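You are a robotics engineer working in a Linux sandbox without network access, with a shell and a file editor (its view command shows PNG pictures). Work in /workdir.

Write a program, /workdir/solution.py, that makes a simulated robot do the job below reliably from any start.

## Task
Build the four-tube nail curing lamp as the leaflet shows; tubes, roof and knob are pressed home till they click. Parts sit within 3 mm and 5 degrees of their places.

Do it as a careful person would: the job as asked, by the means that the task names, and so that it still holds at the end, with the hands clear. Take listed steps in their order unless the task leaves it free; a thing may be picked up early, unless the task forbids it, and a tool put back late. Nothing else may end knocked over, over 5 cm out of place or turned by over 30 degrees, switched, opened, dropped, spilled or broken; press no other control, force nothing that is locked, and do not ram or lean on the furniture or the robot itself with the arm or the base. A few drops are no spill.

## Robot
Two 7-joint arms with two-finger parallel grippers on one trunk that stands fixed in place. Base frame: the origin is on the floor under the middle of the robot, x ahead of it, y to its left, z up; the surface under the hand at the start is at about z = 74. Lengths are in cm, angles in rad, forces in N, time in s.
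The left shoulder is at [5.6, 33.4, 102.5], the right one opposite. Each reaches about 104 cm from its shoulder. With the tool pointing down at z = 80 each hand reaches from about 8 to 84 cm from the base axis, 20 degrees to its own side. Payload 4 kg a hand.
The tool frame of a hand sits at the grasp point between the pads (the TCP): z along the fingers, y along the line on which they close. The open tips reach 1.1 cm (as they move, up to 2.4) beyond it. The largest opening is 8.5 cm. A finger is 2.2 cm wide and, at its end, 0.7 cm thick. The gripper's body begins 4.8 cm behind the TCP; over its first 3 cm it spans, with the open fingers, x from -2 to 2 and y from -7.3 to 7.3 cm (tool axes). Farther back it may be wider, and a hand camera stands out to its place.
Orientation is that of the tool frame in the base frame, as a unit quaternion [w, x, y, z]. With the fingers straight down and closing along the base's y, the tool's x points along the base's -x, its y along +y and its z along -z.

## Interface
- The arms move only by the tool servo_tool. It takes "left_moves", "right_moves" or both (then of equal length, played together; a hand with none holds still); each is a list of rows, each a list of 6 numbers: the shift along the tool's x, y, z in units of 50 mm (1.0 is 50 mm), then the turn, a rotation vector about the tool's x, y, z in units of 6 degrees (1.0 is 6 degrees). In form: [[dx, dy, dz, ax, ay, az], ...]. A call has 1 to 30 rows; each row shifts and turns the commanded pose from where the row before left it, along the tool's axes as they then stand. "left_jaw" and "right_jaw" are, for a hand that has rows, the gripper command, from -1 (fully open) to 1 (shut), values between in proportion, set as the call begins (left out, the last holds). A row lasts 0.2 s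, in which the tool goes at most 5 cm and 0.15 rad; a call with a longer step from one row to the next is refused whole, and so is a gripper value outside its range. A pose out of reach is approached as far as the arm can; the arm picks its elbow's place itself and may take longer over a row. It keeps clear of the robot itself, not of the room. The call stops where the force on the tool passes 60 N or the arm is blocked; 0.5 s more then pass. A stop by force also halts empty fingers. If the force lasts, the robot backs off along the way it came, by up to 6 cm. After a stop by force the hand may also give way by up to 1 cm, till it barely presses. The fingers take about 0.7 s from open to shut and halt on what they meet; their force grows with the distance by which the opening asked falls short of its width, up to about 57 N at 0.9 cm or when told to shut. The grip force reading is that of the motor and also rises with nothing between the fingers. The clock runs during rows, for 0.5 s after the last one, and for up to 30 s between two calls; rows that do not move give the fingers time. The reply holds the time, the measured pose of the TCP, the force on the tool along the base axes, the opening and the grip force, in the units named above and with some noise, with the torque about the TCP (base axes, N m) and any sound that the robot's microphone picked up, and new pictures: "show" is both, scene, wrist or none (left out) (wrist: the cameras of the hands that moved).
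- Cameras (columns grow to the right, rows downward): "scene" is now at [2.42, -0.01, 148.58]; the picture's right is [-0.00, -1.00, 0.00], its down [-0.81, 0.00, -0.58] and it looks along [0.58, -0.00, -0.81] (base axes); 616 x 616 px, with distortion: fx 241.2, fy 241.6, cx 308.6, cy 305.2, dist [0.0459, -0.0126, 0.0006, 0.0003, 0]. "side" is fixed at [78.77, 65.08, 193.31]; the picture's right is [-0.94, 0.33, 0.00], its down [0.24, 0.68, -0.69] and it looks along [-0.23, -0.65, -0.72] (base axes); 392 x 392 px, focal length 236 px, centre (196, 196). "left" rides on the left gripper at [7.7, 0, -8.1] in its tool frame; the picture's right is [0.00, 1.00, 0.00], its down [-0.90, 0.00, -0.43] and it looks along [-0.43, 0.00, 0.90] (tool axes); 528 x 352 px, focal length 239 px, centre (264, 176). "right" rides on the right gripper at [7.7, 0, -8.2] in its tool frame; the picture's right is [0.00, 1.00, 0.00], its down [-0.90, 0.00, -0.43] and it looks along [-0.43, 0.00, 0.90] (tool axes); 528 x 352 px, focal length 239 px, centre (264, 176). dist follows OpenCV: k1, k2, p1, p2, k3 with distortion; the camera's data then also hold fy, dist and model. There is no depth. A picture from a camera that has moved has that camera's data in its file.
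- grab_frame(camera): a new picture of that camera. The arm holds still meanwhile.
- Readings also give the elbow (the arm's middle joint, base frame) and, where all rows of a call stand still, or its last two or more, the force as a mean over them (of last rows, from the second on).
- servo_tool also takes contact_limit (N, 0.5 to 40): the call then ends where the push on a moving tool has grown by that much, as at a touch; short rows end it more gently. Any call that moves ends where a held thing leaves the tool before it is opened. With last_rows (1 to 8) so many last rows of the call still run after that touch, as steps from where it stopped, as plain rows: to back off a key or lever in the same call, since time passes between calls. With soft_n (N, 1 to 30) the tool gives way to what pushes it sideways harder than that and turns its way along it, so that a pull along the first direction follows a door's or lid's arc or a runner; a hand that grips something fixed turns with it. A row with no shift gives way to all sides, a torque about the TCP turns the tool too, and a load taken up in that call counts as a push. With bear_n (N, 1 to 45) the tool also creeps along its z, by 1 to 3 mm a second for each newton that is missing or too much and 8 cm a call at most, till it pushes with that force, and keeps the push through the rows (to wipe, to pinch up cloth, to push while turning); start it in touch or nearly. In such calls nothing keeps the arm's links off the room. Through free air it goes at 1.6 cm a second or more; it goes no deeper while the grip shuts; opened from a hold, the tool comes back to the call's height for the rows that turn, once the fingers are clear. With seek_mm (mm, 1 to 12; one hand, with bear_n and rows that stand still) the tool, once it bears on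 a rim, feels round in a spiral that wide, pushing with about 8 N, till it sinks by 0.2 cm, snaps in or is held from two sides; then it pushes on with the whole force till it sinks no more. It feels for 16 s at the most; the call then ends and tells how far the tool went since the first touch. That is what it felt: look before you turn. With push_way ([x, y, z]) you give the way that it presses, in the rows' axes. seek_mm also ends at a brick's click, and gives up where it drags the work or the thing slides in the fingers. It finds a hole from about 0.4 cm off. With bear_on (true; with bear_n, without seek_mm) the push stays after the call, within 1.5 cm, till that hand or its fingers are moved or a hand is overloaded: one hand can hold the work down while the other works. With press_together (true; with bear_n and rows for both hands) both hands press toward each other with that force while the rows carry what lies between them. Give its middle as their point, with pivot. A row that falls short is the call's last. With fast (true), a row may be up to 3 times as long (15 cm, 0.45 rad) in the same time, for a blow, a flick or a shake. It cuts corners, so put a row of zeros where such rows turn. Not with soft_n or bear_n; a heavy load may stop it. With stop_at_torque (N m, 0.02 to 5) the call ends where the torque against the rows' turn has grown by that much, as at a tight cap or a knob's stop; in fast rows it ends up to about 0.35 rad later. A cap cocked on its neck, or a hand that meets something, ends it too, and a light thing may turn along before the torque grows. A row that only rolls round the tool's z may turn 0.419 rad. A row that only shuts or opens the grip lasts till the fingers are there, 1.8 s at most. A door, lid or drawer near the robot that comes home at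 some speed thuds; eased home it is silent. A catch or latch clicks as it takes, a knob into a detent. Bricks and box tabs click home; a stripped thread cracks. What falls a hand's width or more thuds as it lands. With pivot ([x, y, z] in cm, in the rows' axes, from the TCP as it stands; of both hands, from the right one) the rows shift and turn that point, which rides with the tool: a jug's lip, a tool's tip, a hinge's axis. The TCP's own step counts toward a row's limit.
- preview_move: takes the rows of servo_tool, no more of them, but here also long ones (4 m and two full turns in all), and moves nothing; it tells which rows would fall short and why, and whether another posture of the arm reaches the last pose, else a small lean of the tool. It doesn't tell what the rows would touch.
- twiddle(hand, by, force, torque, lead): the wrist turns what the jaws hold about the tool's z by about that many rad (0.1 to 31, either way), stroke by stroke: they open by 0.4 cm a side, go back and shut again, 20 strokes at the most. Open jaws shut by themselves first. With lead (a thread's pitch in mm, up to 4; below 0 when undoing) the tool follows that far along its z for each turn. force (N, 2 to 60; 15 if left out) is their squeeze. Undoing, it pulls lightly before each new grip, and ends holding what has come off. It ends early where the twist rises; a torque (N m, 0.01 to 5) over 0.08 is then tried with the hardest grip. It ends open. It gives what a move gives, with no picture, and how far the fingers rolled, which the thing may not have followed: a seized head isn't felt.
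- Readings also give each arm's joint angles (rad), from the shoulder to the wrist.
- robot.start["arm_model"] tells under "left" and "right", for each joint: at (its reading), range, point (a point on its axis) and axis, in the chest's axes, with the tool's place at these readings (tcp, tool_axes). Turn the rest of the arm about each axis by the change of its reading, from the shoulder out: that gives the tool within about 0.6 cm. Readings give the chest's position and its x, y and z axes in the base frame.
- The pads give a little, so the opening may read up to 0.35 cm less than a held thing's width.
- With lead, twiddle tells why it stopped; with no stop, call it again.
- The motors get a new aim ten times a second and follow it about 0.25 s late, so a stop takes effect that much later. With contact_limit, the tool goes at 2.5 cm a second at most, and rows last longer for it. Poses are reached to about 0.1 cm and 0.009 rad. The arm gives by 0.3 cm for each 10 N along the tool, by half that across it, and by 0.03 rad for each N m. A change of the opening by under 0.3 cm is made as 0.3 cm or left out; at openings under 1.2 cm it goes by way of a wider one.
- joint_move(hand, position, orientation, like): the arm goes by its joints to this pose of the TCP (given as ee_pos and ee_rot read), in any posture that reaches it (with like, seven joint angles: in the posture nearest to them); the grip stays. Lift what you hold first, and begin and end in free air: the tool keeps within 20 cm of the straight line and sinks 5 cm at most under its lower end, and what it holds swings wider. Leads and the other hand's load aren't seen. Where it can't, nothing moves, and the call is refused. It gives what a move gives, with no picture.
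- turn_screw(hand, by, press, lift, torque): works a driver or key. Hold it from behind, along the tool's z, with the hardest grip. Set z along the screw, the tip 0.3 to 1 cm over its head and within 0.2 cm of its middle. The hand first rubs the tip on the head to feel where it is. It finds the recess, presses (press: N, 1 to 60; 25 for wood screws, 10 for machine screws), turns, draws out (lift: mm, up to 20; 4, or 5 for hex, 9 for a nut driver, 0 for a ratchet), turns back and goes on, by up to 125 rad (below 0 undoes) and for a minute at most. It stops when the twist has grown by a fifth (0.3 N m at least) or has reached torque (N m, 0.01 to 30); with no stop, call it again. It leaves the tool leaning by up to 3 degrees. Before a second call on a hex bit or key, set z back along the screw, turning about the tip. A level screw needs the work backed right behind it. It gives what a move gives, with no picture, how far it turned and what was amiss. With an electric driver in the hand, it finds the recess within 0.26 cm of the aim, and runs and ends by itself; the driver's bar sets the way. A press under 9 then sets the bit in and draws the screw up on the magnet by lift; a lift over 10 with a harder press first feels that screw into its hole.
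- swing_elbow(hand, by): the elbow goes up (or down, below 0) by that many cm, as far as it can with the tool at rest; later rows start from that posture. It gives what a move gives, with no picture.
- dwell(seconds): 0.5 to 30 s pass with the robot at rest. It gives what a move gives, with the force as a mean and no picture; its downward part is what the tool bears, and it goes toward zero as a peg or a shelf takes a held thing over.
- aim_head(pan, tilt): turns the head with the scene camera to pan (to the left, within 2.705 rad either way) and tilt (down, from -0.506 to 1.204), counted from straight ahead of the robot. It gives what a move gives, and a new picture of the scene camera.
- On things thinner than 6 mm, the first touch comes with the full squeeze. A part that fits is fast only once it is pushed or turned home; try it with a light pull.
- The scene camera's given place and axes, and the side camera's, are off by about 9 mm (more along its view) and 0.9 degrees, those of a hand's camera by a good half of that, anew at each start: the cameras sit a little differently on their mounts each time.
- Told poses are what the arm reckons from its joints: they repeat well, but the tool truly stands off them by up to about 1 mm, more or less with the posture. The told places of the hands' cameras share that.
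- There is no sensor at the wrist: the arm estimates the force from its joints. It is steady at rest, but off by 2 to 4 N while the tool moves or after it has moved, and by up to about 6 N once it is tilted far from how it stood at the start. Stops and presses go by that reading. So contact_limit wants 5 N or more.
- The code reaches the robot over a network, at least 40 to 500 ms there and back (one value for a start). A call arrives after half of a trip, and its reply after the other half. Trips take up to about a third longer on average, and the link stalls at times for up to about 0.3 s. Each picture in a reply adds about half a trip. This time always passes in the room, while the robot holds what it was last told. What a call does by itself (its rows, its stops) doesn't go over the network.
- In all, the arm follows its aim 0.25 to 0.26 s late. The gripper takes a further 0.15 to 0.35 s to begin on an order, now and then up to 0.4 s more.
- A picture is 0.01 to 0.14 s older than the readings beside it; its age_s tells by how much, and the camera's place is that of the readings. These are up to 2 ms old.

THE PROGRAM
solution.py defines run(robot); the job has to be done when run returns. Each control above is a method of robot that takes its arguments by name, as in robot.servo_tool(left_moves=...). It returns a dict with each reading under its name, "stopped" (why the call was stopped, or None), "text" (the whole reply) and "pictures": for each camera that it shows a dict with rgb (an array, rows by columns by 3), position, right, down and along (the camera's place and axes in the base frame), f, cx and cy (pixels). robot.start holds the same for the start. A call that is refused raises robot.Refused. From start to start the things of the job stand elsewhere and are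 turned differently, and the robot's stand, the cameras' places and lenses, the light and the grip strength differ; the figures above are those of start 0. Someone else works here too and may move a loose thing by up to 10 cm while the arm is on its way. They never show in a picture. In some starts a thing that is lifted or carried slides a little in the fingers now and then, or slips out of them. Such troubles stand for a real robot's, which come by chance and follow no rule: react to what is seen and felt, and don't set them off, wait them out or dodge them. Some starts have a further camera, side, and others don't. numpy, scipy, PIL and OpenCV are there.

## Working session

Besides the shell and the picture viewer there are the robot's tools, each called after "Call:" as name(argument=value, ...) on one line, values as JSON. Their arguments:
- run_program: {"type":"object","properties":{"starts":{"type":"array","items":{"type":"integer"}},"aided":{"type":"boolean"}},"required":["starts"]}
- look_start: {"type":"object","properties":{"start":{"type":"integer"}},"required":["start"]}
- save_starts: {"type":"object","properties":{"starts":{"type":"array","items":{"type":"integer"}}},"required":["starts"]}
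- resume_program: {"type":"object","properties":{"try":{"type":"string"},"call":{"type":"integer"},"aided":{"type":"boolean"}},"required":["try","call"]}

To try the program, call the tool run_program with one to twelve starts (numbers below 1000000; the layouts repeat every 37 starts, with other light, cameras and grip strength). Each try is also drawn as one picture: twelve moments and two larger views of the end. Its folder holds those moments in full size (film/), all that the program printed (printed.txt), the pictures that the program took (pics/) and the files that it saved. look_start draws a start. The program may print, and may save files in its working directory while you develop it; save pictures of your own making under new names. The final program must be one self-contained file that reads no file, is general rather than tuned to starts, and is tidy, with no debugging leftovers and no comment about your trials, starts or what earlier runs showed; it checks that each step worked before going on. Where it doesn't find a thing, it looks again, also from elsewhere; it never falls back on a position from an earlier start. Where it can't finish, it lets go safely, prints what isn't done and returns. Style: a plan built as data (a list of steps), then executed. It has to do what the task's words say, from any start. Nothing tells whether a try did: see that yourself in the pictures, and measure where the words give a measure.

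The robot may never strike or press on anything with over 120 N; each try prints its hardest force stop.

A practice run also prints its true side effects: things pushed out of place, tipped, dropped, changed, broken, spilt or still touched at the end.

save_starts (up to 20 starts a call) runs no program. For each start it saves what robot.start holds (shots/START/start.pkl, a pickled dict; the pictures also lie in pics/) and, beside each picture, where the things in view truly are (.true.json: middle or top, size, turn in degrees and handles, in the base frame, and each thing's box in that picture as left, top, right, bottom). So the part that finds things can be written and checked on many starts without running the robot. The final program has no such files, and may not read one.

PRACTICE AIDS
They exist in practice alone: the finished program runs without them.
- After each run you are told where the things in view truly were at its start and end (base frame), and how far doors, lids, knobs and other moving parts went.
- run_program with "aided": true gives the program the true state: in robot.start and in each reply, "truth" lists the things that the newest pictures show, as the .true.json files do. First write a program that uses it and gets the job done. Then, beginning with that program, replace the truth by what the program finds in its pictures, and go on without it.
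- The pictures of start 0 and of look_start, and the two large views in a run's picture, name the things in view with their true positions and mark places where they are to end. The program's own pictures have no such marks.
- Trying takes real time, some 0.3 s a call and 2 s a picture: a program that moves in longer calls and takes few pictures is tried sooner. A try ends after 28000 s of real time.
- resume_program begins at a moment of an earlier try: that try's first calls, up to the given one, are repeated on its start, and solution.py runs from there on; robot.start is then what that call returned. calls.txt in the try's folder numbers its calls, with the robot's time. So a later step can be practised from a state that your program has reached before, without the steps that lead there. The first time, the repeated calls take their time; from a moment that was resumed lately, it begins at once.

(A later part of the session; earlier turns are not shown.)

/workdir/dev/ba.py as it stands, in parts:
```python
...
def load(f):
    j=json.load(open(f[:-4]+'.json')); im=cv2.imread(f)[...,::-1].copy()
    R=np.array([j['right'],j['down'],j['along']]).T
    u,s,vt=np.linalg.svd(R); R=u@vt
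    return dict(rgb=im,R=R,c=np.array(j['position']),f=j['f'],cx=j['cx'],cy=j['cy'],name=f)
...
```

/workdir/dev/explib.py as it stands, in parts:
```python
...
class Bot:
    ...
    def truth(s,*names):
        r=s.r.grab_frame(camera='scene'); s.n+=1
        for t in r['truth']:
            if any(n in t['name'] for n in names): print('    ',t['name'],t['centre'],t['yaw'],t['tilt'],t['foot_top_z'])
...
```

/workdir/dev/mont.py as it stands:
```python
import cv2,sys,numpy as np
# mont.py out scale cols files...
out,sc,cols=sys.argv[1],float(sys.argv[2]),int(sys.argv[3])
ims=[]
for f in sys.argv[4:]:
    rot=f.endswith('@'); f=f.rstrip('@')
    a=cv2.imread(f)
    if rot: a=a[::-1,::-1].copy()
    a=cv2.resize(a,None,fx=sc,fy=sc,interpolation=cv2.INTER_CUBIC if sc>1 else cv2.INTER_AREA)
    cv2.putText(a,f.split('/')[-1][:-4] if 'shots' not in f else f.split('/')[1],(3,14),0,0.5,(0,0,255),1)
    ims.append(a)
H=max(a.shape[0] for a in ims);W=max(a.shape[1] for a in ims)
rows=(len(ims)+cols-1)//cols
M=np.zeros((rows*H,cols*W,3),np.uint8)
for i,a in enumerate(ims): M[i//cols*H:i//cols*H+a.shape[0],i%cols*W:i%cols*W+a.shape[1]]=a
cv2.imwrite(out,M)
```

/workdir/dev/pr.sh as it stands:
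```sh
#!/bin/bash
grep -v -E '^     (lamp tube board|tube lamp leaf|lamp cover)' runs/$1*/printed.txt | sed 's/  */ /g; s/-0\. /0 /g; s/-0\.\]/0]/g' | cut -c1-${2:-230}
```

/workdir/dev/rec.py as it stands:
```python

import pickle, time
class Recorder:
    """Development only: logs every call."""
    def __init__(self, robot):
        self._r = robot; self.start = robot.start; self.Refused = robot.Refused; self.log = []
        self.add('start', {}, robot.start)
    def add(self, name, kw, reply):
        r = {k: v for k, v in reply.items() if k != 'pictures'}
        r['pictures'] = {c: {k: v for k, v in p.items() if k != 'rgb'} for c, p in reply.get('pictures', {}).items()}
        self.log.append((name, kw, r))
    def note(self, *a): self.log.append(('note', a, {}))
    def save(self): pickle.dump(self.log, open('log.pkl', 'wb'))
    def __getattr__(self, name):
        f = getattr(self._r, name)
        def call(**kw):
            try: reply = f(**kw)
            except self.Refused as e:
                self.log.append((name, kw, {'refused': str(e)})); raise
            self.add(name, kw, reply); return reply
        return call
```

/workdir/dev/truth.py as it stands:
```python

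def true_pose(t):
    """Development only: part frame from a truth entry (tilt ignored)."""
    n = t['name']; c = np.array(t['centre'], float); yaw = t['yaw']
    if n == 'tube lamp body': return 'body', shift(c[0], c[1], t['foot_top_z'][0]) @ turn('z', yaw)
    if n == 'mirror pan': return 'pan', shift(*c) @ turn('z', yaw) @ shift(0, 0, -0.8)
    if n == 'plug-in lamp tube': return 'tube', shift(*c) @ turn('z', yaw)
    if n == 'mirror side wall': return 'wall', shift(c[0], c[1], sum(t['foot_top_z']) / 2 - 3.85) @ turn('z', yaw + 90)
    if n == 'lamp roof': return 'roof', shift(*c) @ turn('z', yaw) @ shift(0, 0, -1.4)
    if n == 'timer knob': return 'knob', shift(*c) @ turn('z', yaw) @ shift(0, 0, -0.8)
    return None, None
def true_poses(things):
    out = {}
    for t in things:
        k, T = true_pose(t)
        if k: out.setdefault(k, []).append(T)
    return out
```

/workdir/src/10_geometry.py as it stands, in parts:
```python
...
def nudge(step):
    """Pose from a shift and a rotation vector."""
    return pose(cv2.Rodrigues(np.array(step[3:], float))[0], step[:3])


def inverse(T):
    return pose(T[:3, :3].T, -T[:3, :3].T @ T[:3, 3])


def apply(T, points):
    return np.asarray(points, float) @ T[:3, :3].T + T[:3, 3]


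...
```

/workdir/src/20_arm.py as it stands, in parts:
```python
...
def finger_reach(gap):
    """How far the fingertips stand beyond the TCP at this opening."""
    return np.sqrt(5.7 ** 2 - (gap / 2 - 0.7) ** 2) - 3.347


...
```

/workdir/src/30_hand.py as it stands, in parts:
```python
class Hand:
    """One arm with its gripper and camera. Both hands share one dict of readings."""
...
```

```bash
cd /workdir; sed -i "s/yaw = t\['yaw'\]/yaw = t.get('yaw', 0)/" dev/truth.py; cat src/[1-6]*.py dev/truth.py dev/rec.py dev/x2.py > solution.py
```

```text
(no output)
```

Call:
run_program(starts=[2], aided=true)

```text
start 2: the program ran to its end; ended at 226 s after 182 calls; force stops 0; side effects: none; picture: runs/012_start2/film.png
truly, at the start (base frame, cm): tube lamp body middle [50.0, 2.0, 79.1], turned -90.0 degrees; mirror pan middle [43.8, -28.9, 76.3], turned -85.0 degrees; mirror side wall middle [61.0, 36.0, 78.6], turned -90.0 degrees; mirror side wall middle [66.0, 36.0, 78.6], turned -90.0 degrees; plug-in lamp tube middle [48.7, 42.0, 75.8], turned -90.0 degrees; plug-in lamp tube middle [48.7, 36.5, 75.8], turned -90.0 degrees; plug-in lamp tube middle [48.7, 31.0, 75.8], turned -90.0 degrees; plug-in lamp tube middle [48.7, 25.5, 75.8], turned -90.0 degrees; lamp roof middle [58.3, -27.8, 76.2], turned -85.0 degrees; timer knob middle [63.5, 22.5, 75.6], turned -90.0 degrees; lamp tube board middle [53.5, 31.5, 75.2], turned -90.0 degrees; lamp cover board middle [51.2, -28.3, 74.7], turned -85.0 degrees
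truly, at the end (base frame, cm): tube lamp body middle [50.0, 2.0, 79.1], turned -90.0 degrees; mirror pan middle [43.8, -28.9, 76.3], turned -85.0 degrees; mirror side wall middle [47.2, 13.2, 78.9], turned 180.0 degrees; mirror side wall middle [47.3, -9.2, 78.9], turned -180.0 degrees; plug-in lamp tube middle [48.7, 42.0, 75.8], turned -90.0 degrees; plug-in lamp tube middle [48.7, 36.5, 75.8], turned -90.0 degrees; plug-in lamp tube middle [48.7, 31.0, 75.8], turned -90.0 degrees; plug-in lamp tube middle [48.7, 25.5, 75.8], turned -90.0 degrees; lamp roof middle [47.9, 2.0, 83.5], turned -90.0 degrees; timer knob middle [57.8, -5.0, 84.0], turned -104.0 degrees; tube lamp leaflet middle [84.6, 1.8, 87.3], turned -102.0 degrees; lamp cover board middle [51.2, -28.3, 74.7], turned -85.0 degrees; purple towel middle [53.4, -56.7, 76.2], its own corners [[53.4, -49.2, 74.3], [41.9, -58.8, 74.9], [63.4, -63.3, 74.3], [50.9, -49.5, 79.7]], 29% lying open; lamp tube board middle [53.5, 31.5, 75.2], turned -90.0 degrees
0.9] g 1.4 stopped in row 10 (right hand): the force on the tool change
       112 roof [ 0.1 -2.1  8.1] 0 [0]
115 (0, -0.3) [ 0.05 -0.03  0.48] F [-0.6  0.   0.5] g 1.4 stopped in row 9 (right hand): the force on the tool changed
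       116 roof [-0.  -2.4  8.4] 0 [2]
119 (0, 0) [-0.   -0.03  0.46] F [-0.  -0.6 -0.3] g 1.4 stopped in row 9 (right hand): the force on the tool changed
       120 roof [-0.1 -2.1  8.4] 0 [1]
121 push [0.05 0.01 0.33] F [ 1.7 -0.7 -1.1] g 1.4
122 push [ 0.07 -0.04  0.26] F [ 2.4 -0.   0.6] g 1.4
123 push [ 0.08 -0.01  0.21] F [ 4.4 -2.   3.1] g 1.4
124 push [ 0.08 -0.02  0.18] F [ 4.2 -1.5  4.6] g 1.4
125 push [0.07 0.01 0.17] F [ 5.6 -3.7  7.2] g 1.4
126 push [0.08 0.   0.17] F [ 4.7 -2.4  9.7] g 1.4
127 push [0.07 0.   0.17] F [ 6.7 -1.9 11.1] g 1.4
128 push [0.06 0.   0.16] F [ 4.7 -1.  12.4] g 1.4
129 push [0.05 0.   0.16] F [ 4.1 -2.1 16.7] g 1.4
130 push [0.04 0.   0.14] F [ 7.7 -2.9 20.9] g 1.4
       131 roof [-0.  -2.1  8.1] 0 [0]
       131 wall [-11.2  -2.8   1.1] 0 [0, 0]
       131 wall [11.2 -2.7  1.1] 0 [0, 0]
       135 roof [-0.  -2.1  8.1] 0 [0]
       135 body [0. 0. 0.] 0 [0]
145 gripped [-0.01 -0.06  0.01] F [-0.7 -0.3  1. ] g 2.15
155 before [-0.01  0.02  0.  ] F [ 1.7 -0.9  0.5] g 2.15
       156 knob [ 7.   7.8 11.2] -15 [0]
159 (0.35, 0) [0.08 0.   1.02] F [-2.7 -0.7  2.8] g 2.15 stopped in row 6 (left hand): the force on the tool changed 
       160 knob [ 7.4  7.8 10.2] -14 [1]
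163 (0, 0.2) [ 0.02 -0.01  1.03] F [ 1.  -0.5  3.6] g 2.15 stopped in row 6 (left hand): the force on the tool changed 
       164 knob [ 7.   8.  10.2] -15 [0]
167 (0, 0) [0.   0.08 0.16] F [-0.3  1.2  2.3] g 2.15 stopped in row 10 (left hand): the force on the tool changed
       168 knob [7.  7.8 9.4] -15 [1]
169 push [0.01 0.07 0.16] F [-0.7  0.5  4.3] g 2.15
170 push [0.01 0.07 0.15] F [-1.3  0.2  6. ] g 2.15
171 push [0.01 0.07 0.15] F [-1.9 -0.6  8.6] g 2.15
172 push [0.01 0.07 0.15] F [-2.3 -1.3 10. ] g 2.15
173 push [0.01 0.07 0.14] F [-2.5 -1.7 11.3] g 2.15
174 push [0.01 0.07 0.14] F [-3.4 -2.4 13.9] g 2.15
175 push [0.01 0.07 0.14] F [-3.7 -2.6 15.5] g 2.15
176 push [0.01 0.07 0.13] F [-4.5 -3.8 18.1] g 2.15
177 push [0.01 0.07 0.13] F [-5.  -4.2 19.5] g 2.15
178 push [0.   0.01 0.03] F [-6.  -5.7 21.3] g 2.15 heard: snap
       179 knob [7.  7.8 9.2] -14 [0]
       179 wall [-11.2  -2.8   1.1] 0 [0, 0]
       179 wall [11.2 -2.7  1.1] 0 [0, 0]
       183 knob [7.  7.8 9.2] -14 [0]
       183 body [0. 0. 0.] 0 [0]
```

```bash
cd /workdir; dev/pr.sh 012
```

```text
11 gripped [-0.01 0.01 0.01] F [ 1.2 0 2.9] g 0.4
21 before [-0.03 -0.03 0 ] F [-0.9 -0.1 -0.1] g 0.4
 22 wall [-11.2 -2.6 2.85] 0 [0, 0]
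25 (0.35, 0, 0) [0.03 0.07 1.48] F [-0.6 -1.8 1.7] g 0.4 stopped in row 4 (left hand): the force on the tool changed 
 26 wall [-10.8 -2.5 2.3] 0 [0, 0]
29 (0.2, 0, 0) [0.02 0.07 1.5 ] F [-1.6 0.4 0.3] g 0.4 stopped in row 4 (left hand): the force on the tool changed 
 30 wall [-11. -2.5 2.3] 0 [0, 0]
33 (-0.12, 0, 0) [0.02 0.05 1.46] F [0.8 0.4 0.8] g 0.4 stopped in row 4 (left hand): the force on the tool changed 
 34 wall [-11.3 -2.5 2.3] 0 [0, 0]
37 (0, 0, 1.5) [ 0.06 -0.01 1.47] F [-1.8 0.4 0.8] g 0.4 stopped in row 4 (left hand): the force on the tool changed 
 38 wall [-11.1 -2.6 2.3] 1 [0, 0]
41 (0, 0, 0) [0.05 0.05 1.43] F [-0.2 -2. 1.1] g 0.4 stopped in row 3 (left hand): the force on the tool changed 
 42 wall [-11.1 -2.5 2.3] 0 [0, 0]
43 bear [ 0.04 -0.01 0.26] F [-1.5 -3.1 9.6] g 0.4
44 after [ 0.04 -0.01 0.25] F [-1.3 -2.6 9.4] g 0.4
45 open [ 0.03 -0.01 0.25] F [-0.6 -0.4 2.1] g 2.2
 47 wall [-11.2 -2.6 1.1] 0 [0, 0]
 47 body [0. 0. 0.] 0 [0]
55 gripped [ 0. -0.03 0 ] F [0. 0.1 0.6] g 0.4
65 before [-0.01 0 -0.05] F [-1.1 -1.6 0.7] g 0.4
 66 wall [-11.2 -2.6 1.1] 0 [0, 0]
 66 wall [11.2 -2.6 3.05] 0 [0, 0]
69 (0, -0.4, 0) [0.05 0.06 1.17] F [-0.6 -0.4 1.4] g 0.4 stopped in row 6 (left hand): the force on the tool changed 
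 70 wall [-11.2 -2.6 1.1] 0 [0, 0]
 70 wall [11.3 -3. 2.25] 0 [0, 0]
73 (0, -0.2, 0) [0.03 0.05 1.09] F [-0.1 0.1 0.5] g 0.4 stopped in row 6 (left hand): the force on the tool changed 
 74 wall [-11.2 -2.6 1.1] 0 [0, 1]
 74 wall [11.2 -2.8 2.2] 0 [0, 1]
77 (0, 0.2, 0) [0.1 0.08 1.19] F [-0.4 -0.1 3.4] g 0.4 stopped in row 6 (left hand): the force on the tool changed 
 78 wall [-11.2 -2.6 1.1] 0 [0, 1]
 78 wall [11.3 -2.3 2.25] 0 [0, 1]
81 (0, 0, 0) [ 0.06 0 0.02] F [-0.1 0.4 1.7] g 0.4 stopped in row 10 (left hand): the force on the tool changed
 82 wall [-11.2 -2.6 1.1] 0 [0, 0]
 82 wall [11.2 -2.6 1.1] 0 [0, 0]
83 bear [ 0.07 0 0.01] F [-1.4 -2.7 11. ] g 0.4
84 after [ 0.07 0 0 ] F [-0.6 -2.3 11.3] g 0.4
85 open [ 0.06 0 0.01] F [1.3 2.1 0.8] g 2.2
 87 wall [-11.2 -2.6 1.1] 0 [0, 0]
 87 wall [11.2 -2.6 1.1] 0 [0, 0]
 87 body [0. 0. 0.] 0 [0]
97 gripped [0.04 0.03 0.04] F [ 1.1 -0.5 0.2] g 1.4
107 before [0.06 0.04 0.07] F [-0.8 -0.4 -1.7] g 1.4
 108 roof [-0.1 -2.2 10. ] 0 [1]
111 (0.3, 0) [-0.11 -0.05 0.18] F [ 0.6 -1.2 0.9] g 1.4 stopped in row 10 (right hand): the force on the tool change
 112 roof [ 0.1 -2.1 8.1] 0 [0]
115 (0, -0.3) [ 0.05 -0.03 0.48] F [-0.6 0. 0.5] g 1.4 stopped in row 9 (right hand): the force on the tool changed
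 116 roof [0 -2.4 8.4] 0 [2]
119 (0, 0) [0 -0.03 0.46] F [0 -0.6 -0.3] g 1.4 stopped in row 9 (right hand): the force on the tool changed
 120 roof [-0.1 -2.1 8.4] 0 [1]
121 push [0.05 0.01 0.33] F [ 1.7 -0.7 -1.1] g 1.4
122 push [ 0.07 -0.04 0.26] F [ 2.4 0 0.6] g 1.4
123 push [ 0.08 -0.01 0.21] F [ 4.4 -2. 3.1] g 1.4
124 push [ 0.08 -0.02 0.18] F [ 4.2 -1.5 4.6] g 1.4
125 push [0.07 0.01 0.17] F [ 5.6 -3.7 7.2] g 1.4
126 push [0.08 0. 0.17] F [ 4.7 -2.4 9.7] g 1.4
127 push [0.07 0. 0.17] F [ 6.7 -1.9 11.1] g 1.4
128 push [0.06 0. 0.16] F [ 4.7 -1. 12.4] g 1.4
129 push [0.05 0. 0.16] F [ 4.1 -2.1 16.7] g 1.4
130 push [0.04 0. 0.14] F [ 7.7 -2.9 20.9] g 1.4
 131 roof [0 -2.1 8.1] 0 [0]
 131 wall [-11.2 -2.8 1.1] 0 [0, 0]
 131 wall [11.2 -2.7 1.1] 0 [0, 0]
 135 roof [0 -2.1 8.1] 0 [0]
 135 body [0. 0. 0.] 0 [0]
145 gripped [-0.01 -0.06 0.01] F [-0.7 -0.3 1. ] g 2.15
155 before [-0.01 0.02 0. ] F [ 1.7 -0.9 0.5] g 2.15
 156 knob [ 7. 7.8 11.2] -15 [0]
159 (0.35, 0) [0.08 0. 1.02] F [-2.7 -0.7 2.8] g 2.15 stopped in row 6 (left hand): the force on the tool changed 
 160 knob [ 7.4 7.8 10.2] -14 [1]
163 (0, 0.2) [ 0.02 -0.01 1.03] F [ 1. -0.5 3.6] g 2.15 stopped in row 6 (left hand): the force on the tool changed 
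 164 knob [ 7. 8. 10.2] -15 [0]
167 (0, 0) [0. 0.08 0.16] F [-0.3 1.2 2.3] g 2.15 stopped in row 10 (left hand): the force on the tool changed
 168 knob [7. 7.8 9.4] -15 [1]
169 push [0.01 0.07 0.16] F [-0.7 0.5 4.3] g 2.15
170 push [0.01 0.07 0.15] F [-1.3 0.2 6. ] g 2.15
171 push [0.01 0.07 0.15] F [-1.9 -0.6 8.6] g 2.15
172 push [0.01 0.07 0.15] F [-2.3 -1.3 10. ] g 2.15
173 push [0.01 0.07 0.14] F [-2.5 -1.7 11.3] g 2.15
174 push [0.01 0.07 0.14] F [-3.4 -2.4 13.9] g 2.15
175 push [0.01 0.07 0.14] F [-3.7 -2.6 15.5] g 2.15
176 push [0.01 0.07 0.13] F [-4.5 -3.8 18.1] g 2.15
177 push [0.01 0.07 0.13] F [-5. -4.2 19.5] g 2.15
178 push [0. 0.01 0.03] F [-6. -5.7 21.3] g 2.15 heard: snap
 179 knob [7. 7.8 9.2] -14 [0]
 179 wall [-11.2 -2.8 1.1] 0 [0, 0]
 179 wall [11.2 -2.7 1.1] 0 [0, 0]
 183 knob [7. 7.8 9.2] -14 [0]
 183 body [0. 0. 0.] 0 [0]
```

```bash
cd /workdir; ls runs/012_start2/pics/*.png | xargs -n1 basename | tr '\n' ' '; cd runs/012_start2/pics; f=($(ls *.png)); cd ../../..; p=runs/012_start2/pics; python3 dev/mont.py pics/m.png 1 3 $(for i in 0 2 3 4 5 6 11 12 22 23 24 25 ; do echo $p/${f[$i]}; done)
```

```text
000_left.png 000_right.png 000_scene.png 000_side.png 008_left.png 010_left.png 014_left.png 017_left.png 022_left.png 025_left.png 030_left.png 034_left.png 039_left.png 044_left.png 048_left.png 054_left.png 059_left.png 062_left.png 065_left.png 069_left.png 073_left.png 077_left.png 081_left.png 086_left.png 091_left.png 095_left.png 101_left.png 109_right.png 111_right.png 114_right.png 118_right.png 122_right.png 126_right.png 130_right.png 135_right.png 139_right.png 152_right.png 156_right.png 164_left.png 166_left.png 169_left.png 172_left.png 177_left.png 180_left.png 184_left.png 189_left.png 193_left.png 205_left.png 209_left.png 
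```

View /workdir/pics/m.png

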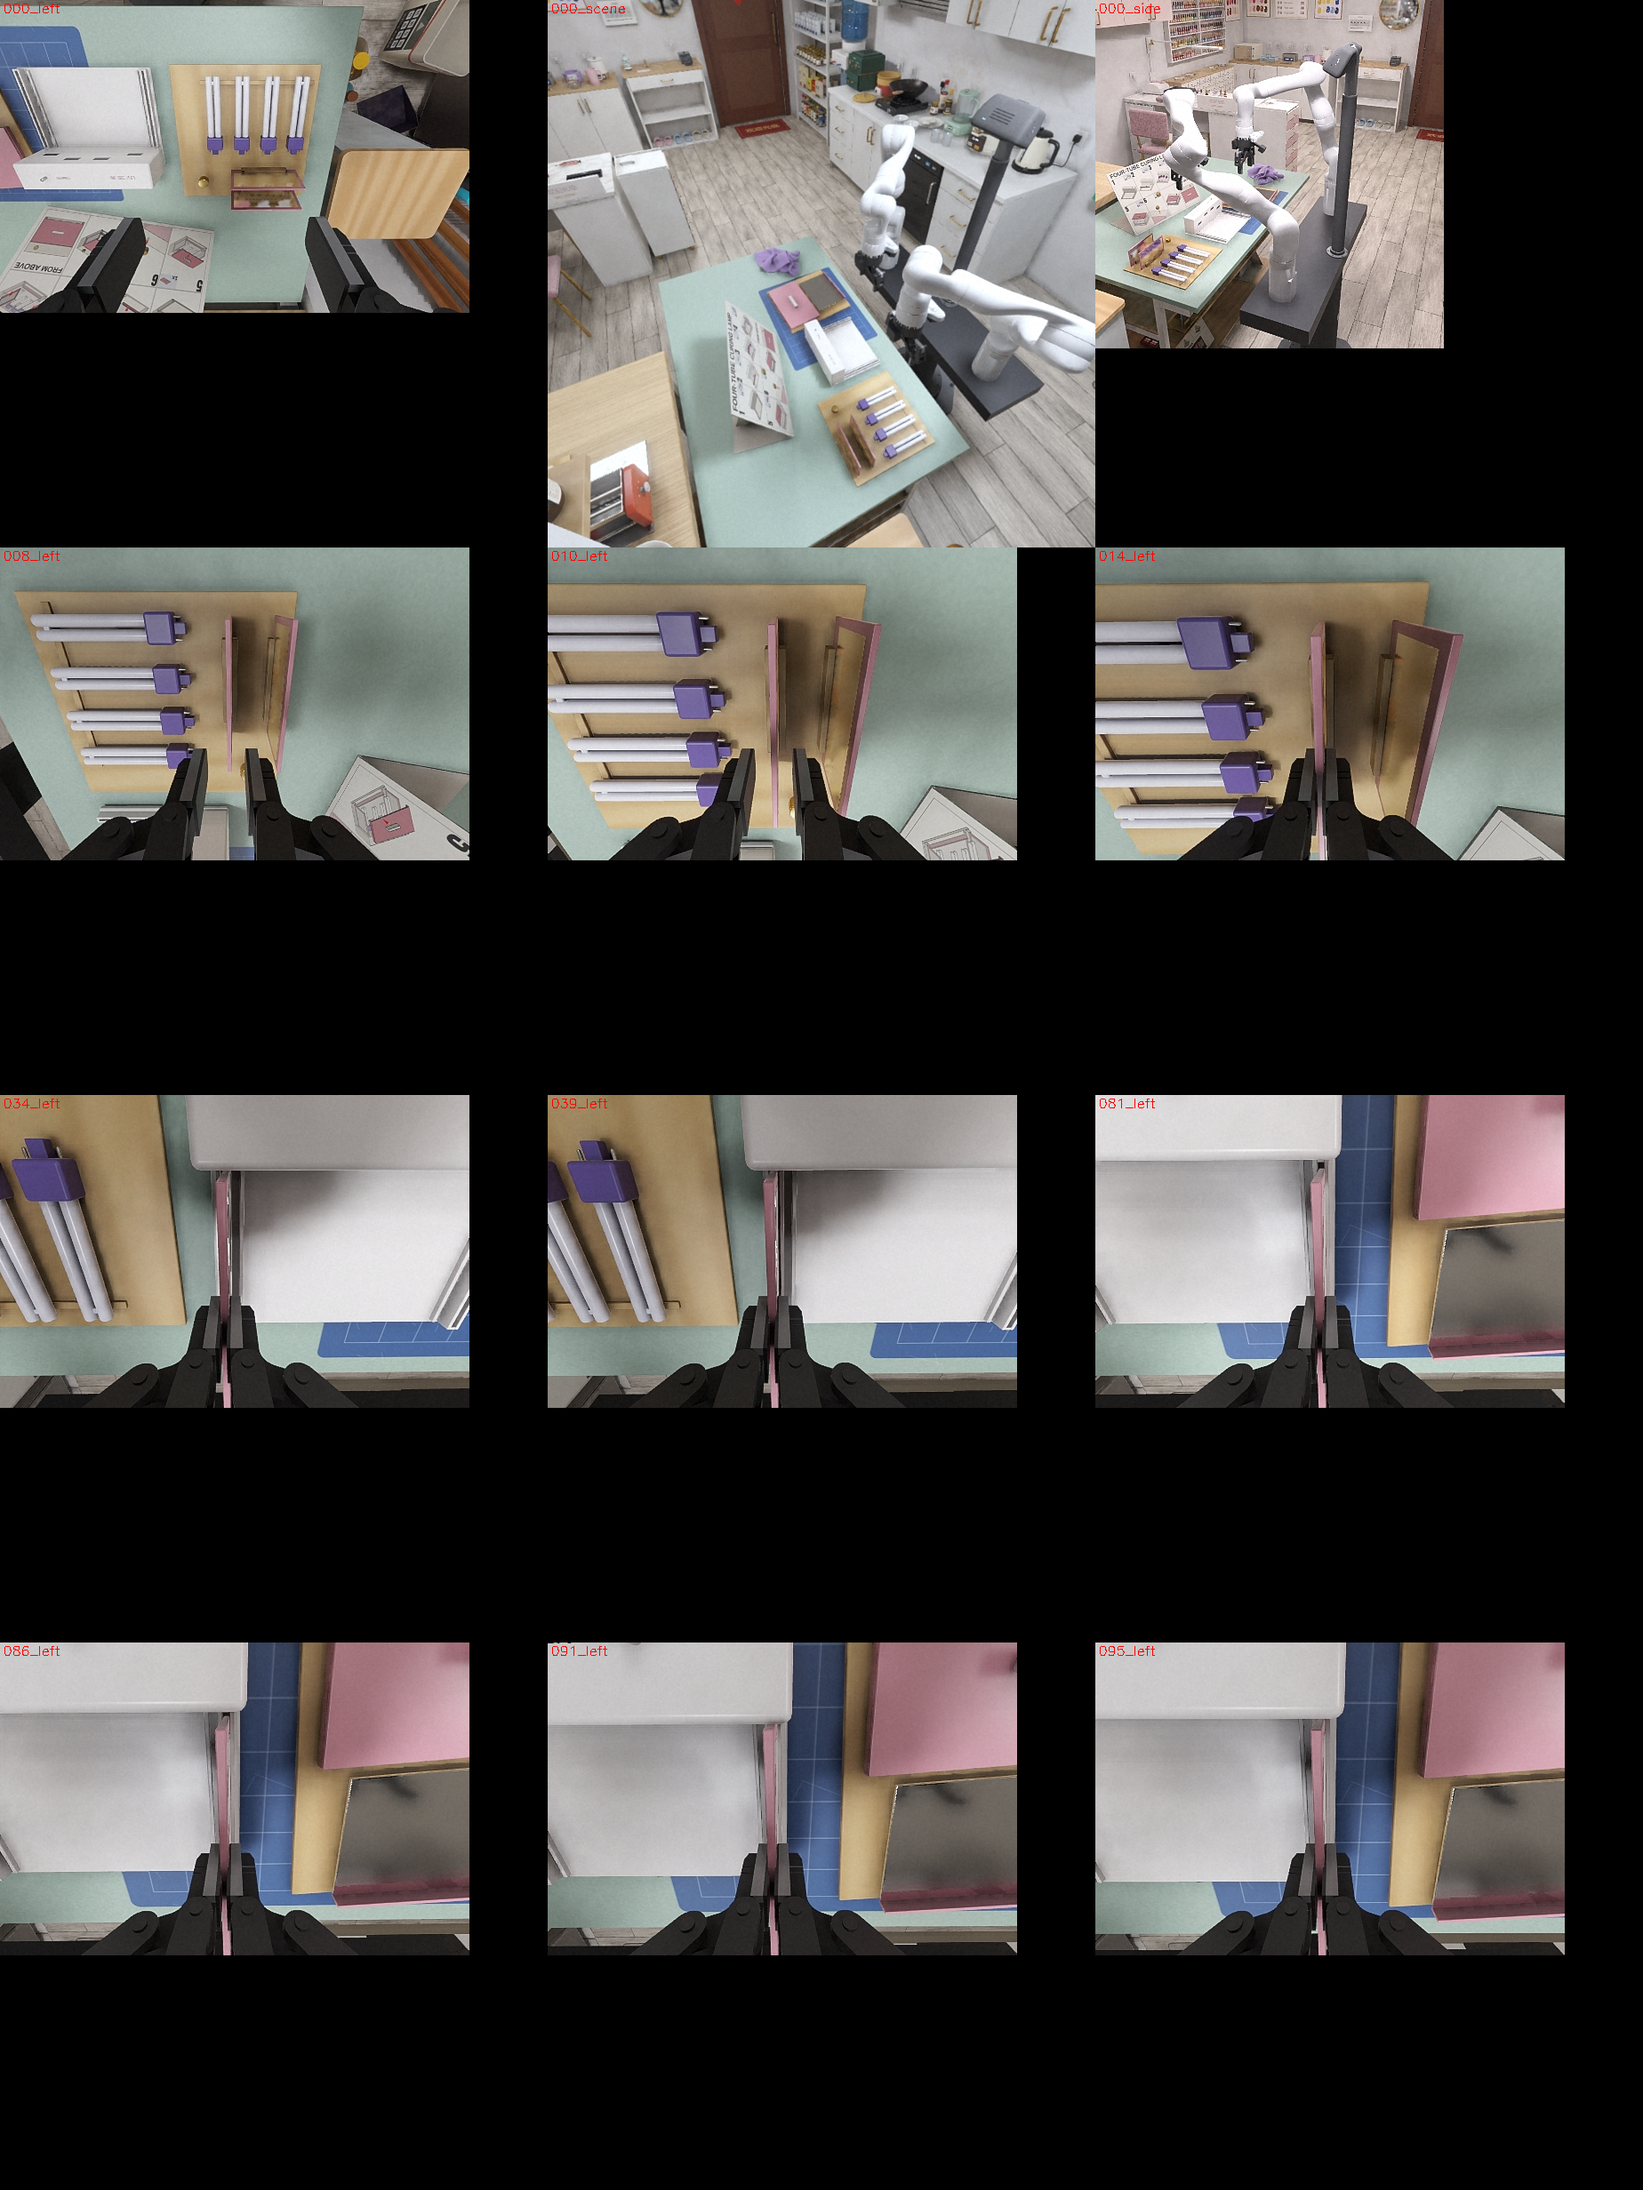

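```bash
cd /workdir; p=runs/012_start2/pics; python3 dev/mont.py pics/m.png 1 3 $p/{109,114,122,126,152,156}_right.png $p/{164,166,169,177,180,209}_left.png
```

```text
(no output)
```

View /workdir/pics/m.png

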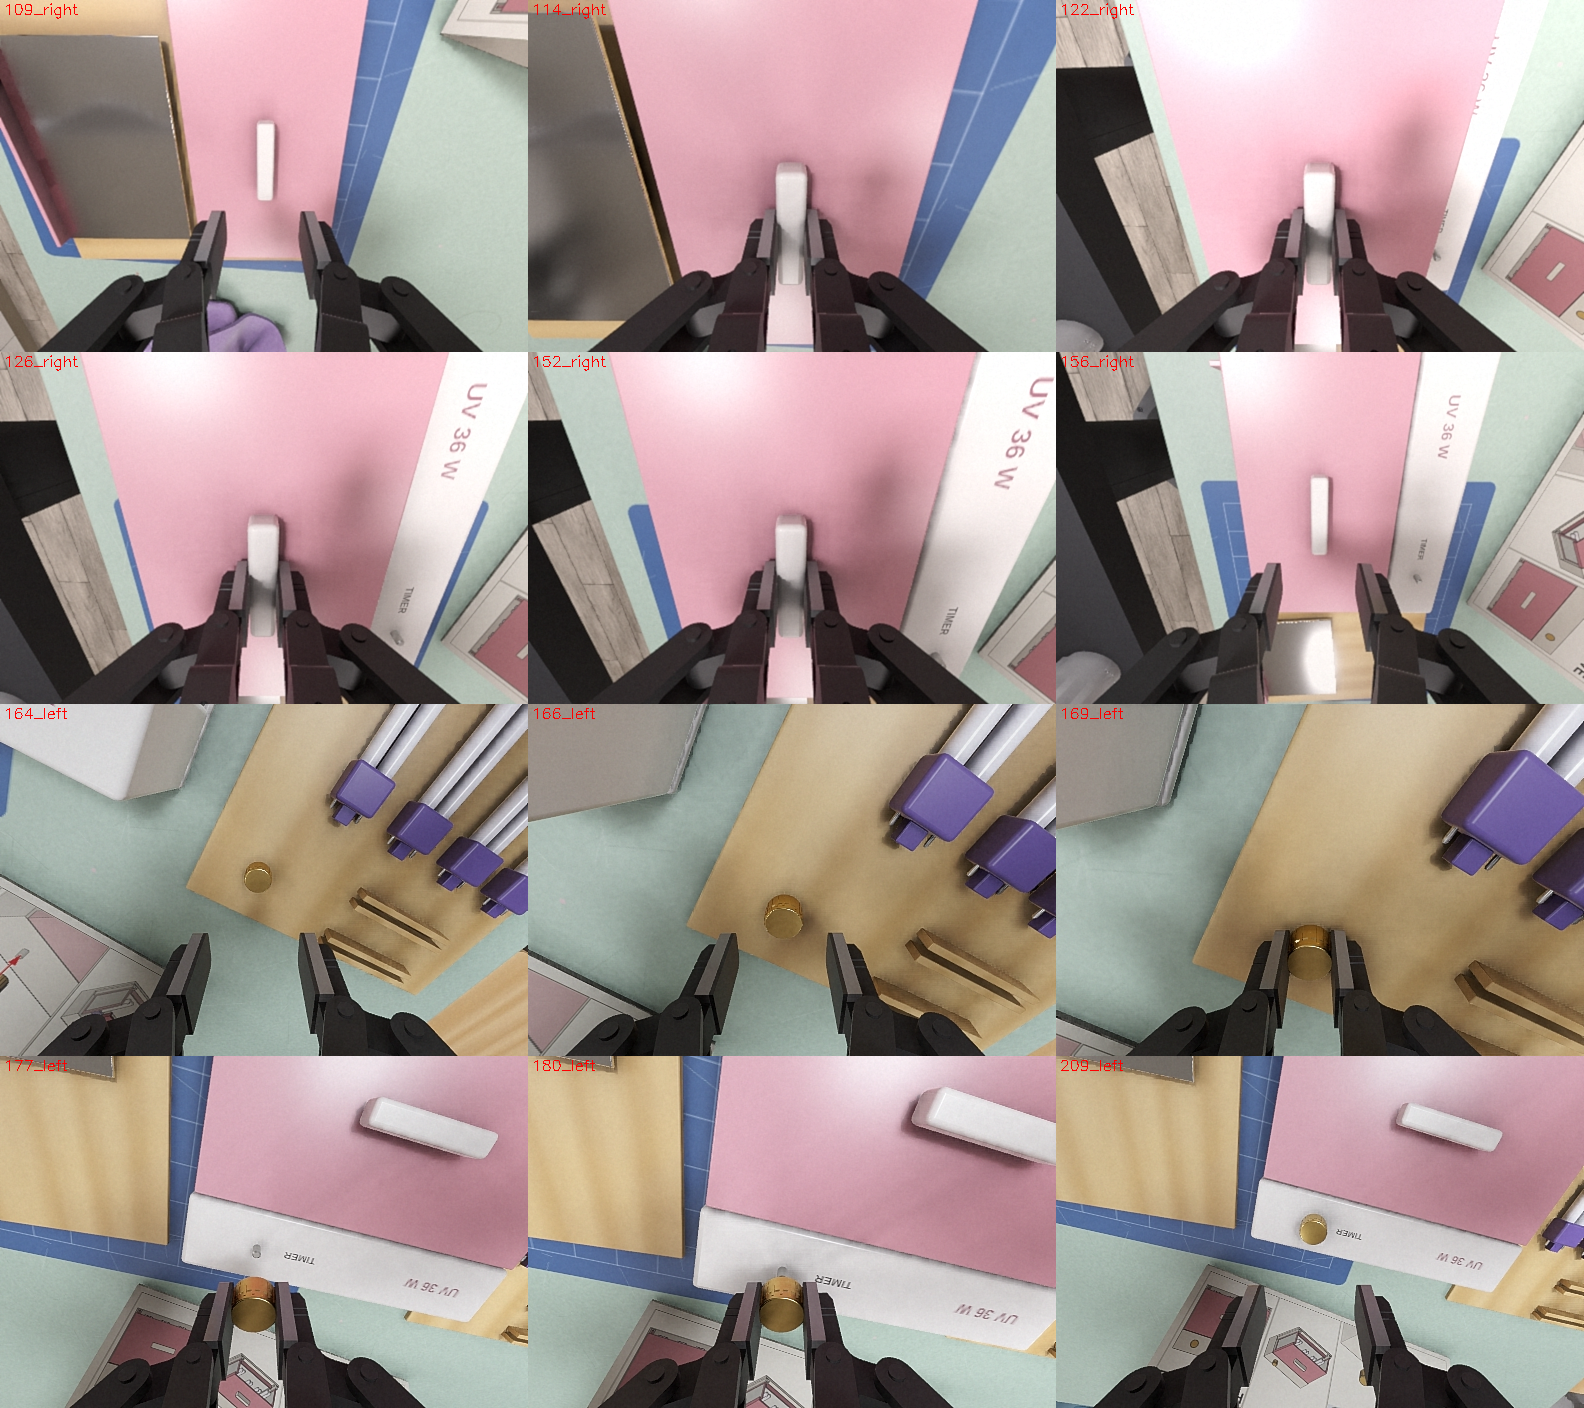

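```bash
cd /workdir; cat > /tmp/l.py <<'E'
import sys,glob,pickle
exec(''.join(open(f).read() for f in sorted(glob.glob('src/[1-5]*.py'))+['dev/truth.py']))
log=pickle.load(open('runs/012_start2/log.pkl','rb')); rd={}
for i,(n,kw,r) in enumerate(log[:70]):
    rd.update(r)
    if n=='grab_frame':
        h=kw['camera']; p=np.array(rd[h+'_ee_pos'])
        for t in r['truth']:
            if 'wall' in t['name'] and np.linalg.norm(np.array(t['centre'])[:2]-p[:2])<1.5: print(i,rd['t'],np.round(np.array(t['centre'])-p,2),t['foot_top_z'],t['yaw'],t['tilt'],rd[h+'_finger_gap'],rd[h+'_gripper_force'])
print(log[24][2]['text']); print(log[42][2]['text']);print(log[42][2].keys())
E
python3 /tmp/l.py; sed -n '127,131p' runs/012_start2/calls.txt
```

```text
6 21.9 [ 0.000e+00 -1.000e-02 -1.318e+01] [74.8, 82.5] -90.0 0 2.15 0.0
8 23.1 [-0.02  0.09 -7.11] [74.8, 82.5] -90.0 0 2.15 0.0
11 26.4 [-0.01 -0.01 -4.14] [74.8, 82.5] -90.0 0 0.4 39.2
14 28.8 [ 0.01  0.   -4.05] [83.8, 91.5] -90.0 0 0.4 39.1
18 34.4 [ 0.02  0.   -4.37] [85.8, 93.5] -180.0 0 0.4 39.2
21 36.6 [ 0.03 -0.03 -4.33] [76.8, 84.6] -180.0 0 0.4 39.2
25 39.9 [ 0.03 -0.02 -4.31] [76.3, 84.0] 180.0 0 0.4 39.2
29 43.2 [ 0.03  0.02 -4.33] [76.3, 84.0] -180.0 0 0.4 38.9
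33 46.4 [ 0.05  0.   -4.39] [76.3, 84.0] 180.0 0 0.4 38.8
37 49.6 [ 0.01 -0.04 -4.4 ] [76.3, 84.0] -179.0 0 0.4 38.8
41 52.8 [ 0.05 -0.05 -4.36] [76.3, 84.0] 180.0 0 0.4 39.1
46 59.4 [ -0.07  -0.04 -14.68] [75.1, 82.8] 180.0 0 2.2 0.1
50 65.1 [ 1.000e-02  0.000e+00 -1.313e+01] [74.8, 82.5] -90.0 0 2.2 0.0
52 66.4 [-0.02  0.03 -7.07] [74.8, 82.5] -90.0 0 2.2 0.1
55 69.6 [ 0.03  0.   -4.13] [74.8, 82.5] -90.0 0 0.4 39.1
58 72.3 [ 0.07  0.   -4.05] [83.8, 91.6] -90.0 0 0.4 39.1
62 77.1 [-0.04 -0.02 -4.14] [86.0, 93.9] 180.0 1 0.4 38.9
65 79.4 [ 0.   -0.01 -4.08] [77.0, 84.8] 180.0 0 0.4 38.8
69 83.1 [-0.06 -0.05 -4.1 ] [76.2, 84.0] 180.0 0 0.4 38.6
t: 39.9
left_ee_pos: [47.47, 12.82, 84.51]
left_ee_rot: [0.003, 1.0, -0.003, -0.001]
left_ft_force: [-1.8, 0.6, 1.7]
left_wrist_torque: [-0.04, -0.29, 0.05]
left_finger_gap: 0.4
left_gripper_force: 39.2
left_joint angles: [0.061, 0.684, -0.602, 1.731, 0.478, 0.876, -0.862]
left_elbow: [32.28, 32.1, 135.31]
right_ee_pos: [37.99, -48.01, 104.04]
right_ee_rot: [0.003, 0.385, 0.923, 0.001]
right_ft_force: [-0.7, -0.5, 0.8]
right_wrist_torque: [0.08, -0.06, 0.0]
right_finger_gap: 8.53
right_gripper_force: 0.0
right_joint angles: [-1.358, 0.295, -1.169, 1.723, 0.283, 1.304, 2.482]
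right_elbow: [7.59, -44.61, 142.91]
left joints allow a turn about the tool's z of: [4.538, -3.491]
chest position: [-0.01, 0.01, 102.48]
chest axes: [[1.0, 0.0, 0.0], [0.0, 1.0, 0.0], [0.0, 0.0, 1.0]]
stopped in row 4 (left hand): the force on the tool changed by as much as was asked; the commanded pose now lies on the row's line, as far along as the tool got
t: 54.8
left_ee_pos: [47.39, 13.16, 83.29]
left_ee_rot: [-0.002, 1.0, -0.003, 0.002]
left_ft_force: [-3.1, 1.5, 9.6]
left_mean force: [-2.08, -0.02, 4.74]
left_wrist_torque: [0.12, -0.45, 0.18]
left_finger_gap: 0.4
left_gripper_force: 39.3
left_joint angles: [0.082, 0.693, -0.564, 1.752, 0.485, 0.836, -0.869]
left_elbow: [32.6, 31.41, 135.1]
right_ee_pos: [37.97, -48.01, 104.05]
right_ee_rot: [0.003, 0.385, 0.923, 0.001]
right_ft_force: [-0.5, -0.3, 0.6]
right_mean force: [-0.54, -0.38, 0.59]
right_wrist_torque: [0.04, -0.04, -0.02]
right_finger_gap: 8.53
right_gripper_force: 0.0
right_joint angles: [-1.358, 0.295, -1.169, 1.723, 0.283, 1.304, 2.482]
right_elbow: [7.59, -44.61, 142.91]
left joints allow a turn about the tool's z of: [4.538, -3.665]
chest position: [-0.03, 0.01, 102.48]
chest axes: [[1.0, 0.0, 0.0002], [0.0, 1.0, 0.0], [-0.0002, 0.0, 1.0]]
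dict_keys(['stopped', 'text', 't', 'left_ee_pos', 'left_ee_rot', 'left_ft_force', 'left_mean force', 'left_wrist_torque', 'left_finger_gap', 'left_gripper_force', 'left_joint angles', 'left_elbow', 'right_ee_pos', 'right_ee_rot', 'right_ft_force', 'right_mean force', 'right_wrist_torque', 'right_finger_gap', 'right_gripper_force', 'right_joint angles', 'right_elbow', "left joints allow a turn about the tool's z of", 'chest position', 'chest axes', 'truth', 'pictures'])
127 153.0 s servo_tool
128 154.2 s servo_tool
129 155.4 s servo_tool
130 155.6 s grab_frame
131 156.5 s servo_tool
```

```bash
cd /workdir; cat > /tmp/f.py <<'E'
import sys,glob,pickle
exec(''.join(open(f).read() for f in sorted(glob.glob('src/[1-5]*.py'))))
s=pickle.load(open('shots/2/start.pkl','rb'))
class Rb: start=s
H=Hand(Rb,'right',dict(s)); x=np.load('dev/cal_right.npy')
M=H.mount@nudge([*x[3:],*x[:3]]); print(H.mount.round(4),M.round(4))
out=[]
for n,g in (('024',8.53),('031',4.25),('048',0)):
    im=cv2.imread(f'runs/006_start2/pics/{n}_right.png'); S=5
    im=(255*(im/255.)**.55).astype(np.uint8)
    x0,y0=(20,200)
    c=cv2.resize(im[y0:,x0:290],None,fx=S,fy=S,interpolation=cv2.INTER_CUBIC)
    def pr(P):
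        q=apply(inverse(M),P); return ((q[:2]/q[2]*238.6+[264,176]-[x0,y0])*S).round().astype(int)
    t=finger_reach(g)
    C=[np.array(p) for p in itertools.product((-1.1,1.1),(-g/2,-g/2-.7),(t,t-3.75))]
    for a,b in itertools.combinations(C,2):
        if (a!=b).sum()==1: cv2.line(c,tuple(pr(a)),tuple(pr(b)),(0,0,255),1)
    out.append(c)
cv2.imwrite('pics/m.png',np.concatenate(out[:2],0))
E
python3 /tmp/f.py
```

```text
[[-1.7000e-03 -9.0320e-01 -4.2920e-01  7.6237e+00]
 [ 1.0000e+00 -1.3000e-03 -1.3000e-03 -1.4700e-02]
 [ 6.0000e-04 -4.2920e-01  9.0320e-01 -8.1553e+00]
 [ 0.0000e+00  0.0000e+00  0.0000e+00  1.0000e+00]] [[ 3.5000e-03 -9.0050e-01 -4.3480e-01  8.0105e+00]
 [ 1.0000e+00  4.4000e-03 -1.1000e-03  2.1600e-02]
 [ 2.9000e-03 -4.3480e-01  9.0050e-01 -8.2177e+00]
 [ 0.0000e+00  0.0000e+00  0.0000e+00  1.0000e+00]]
```

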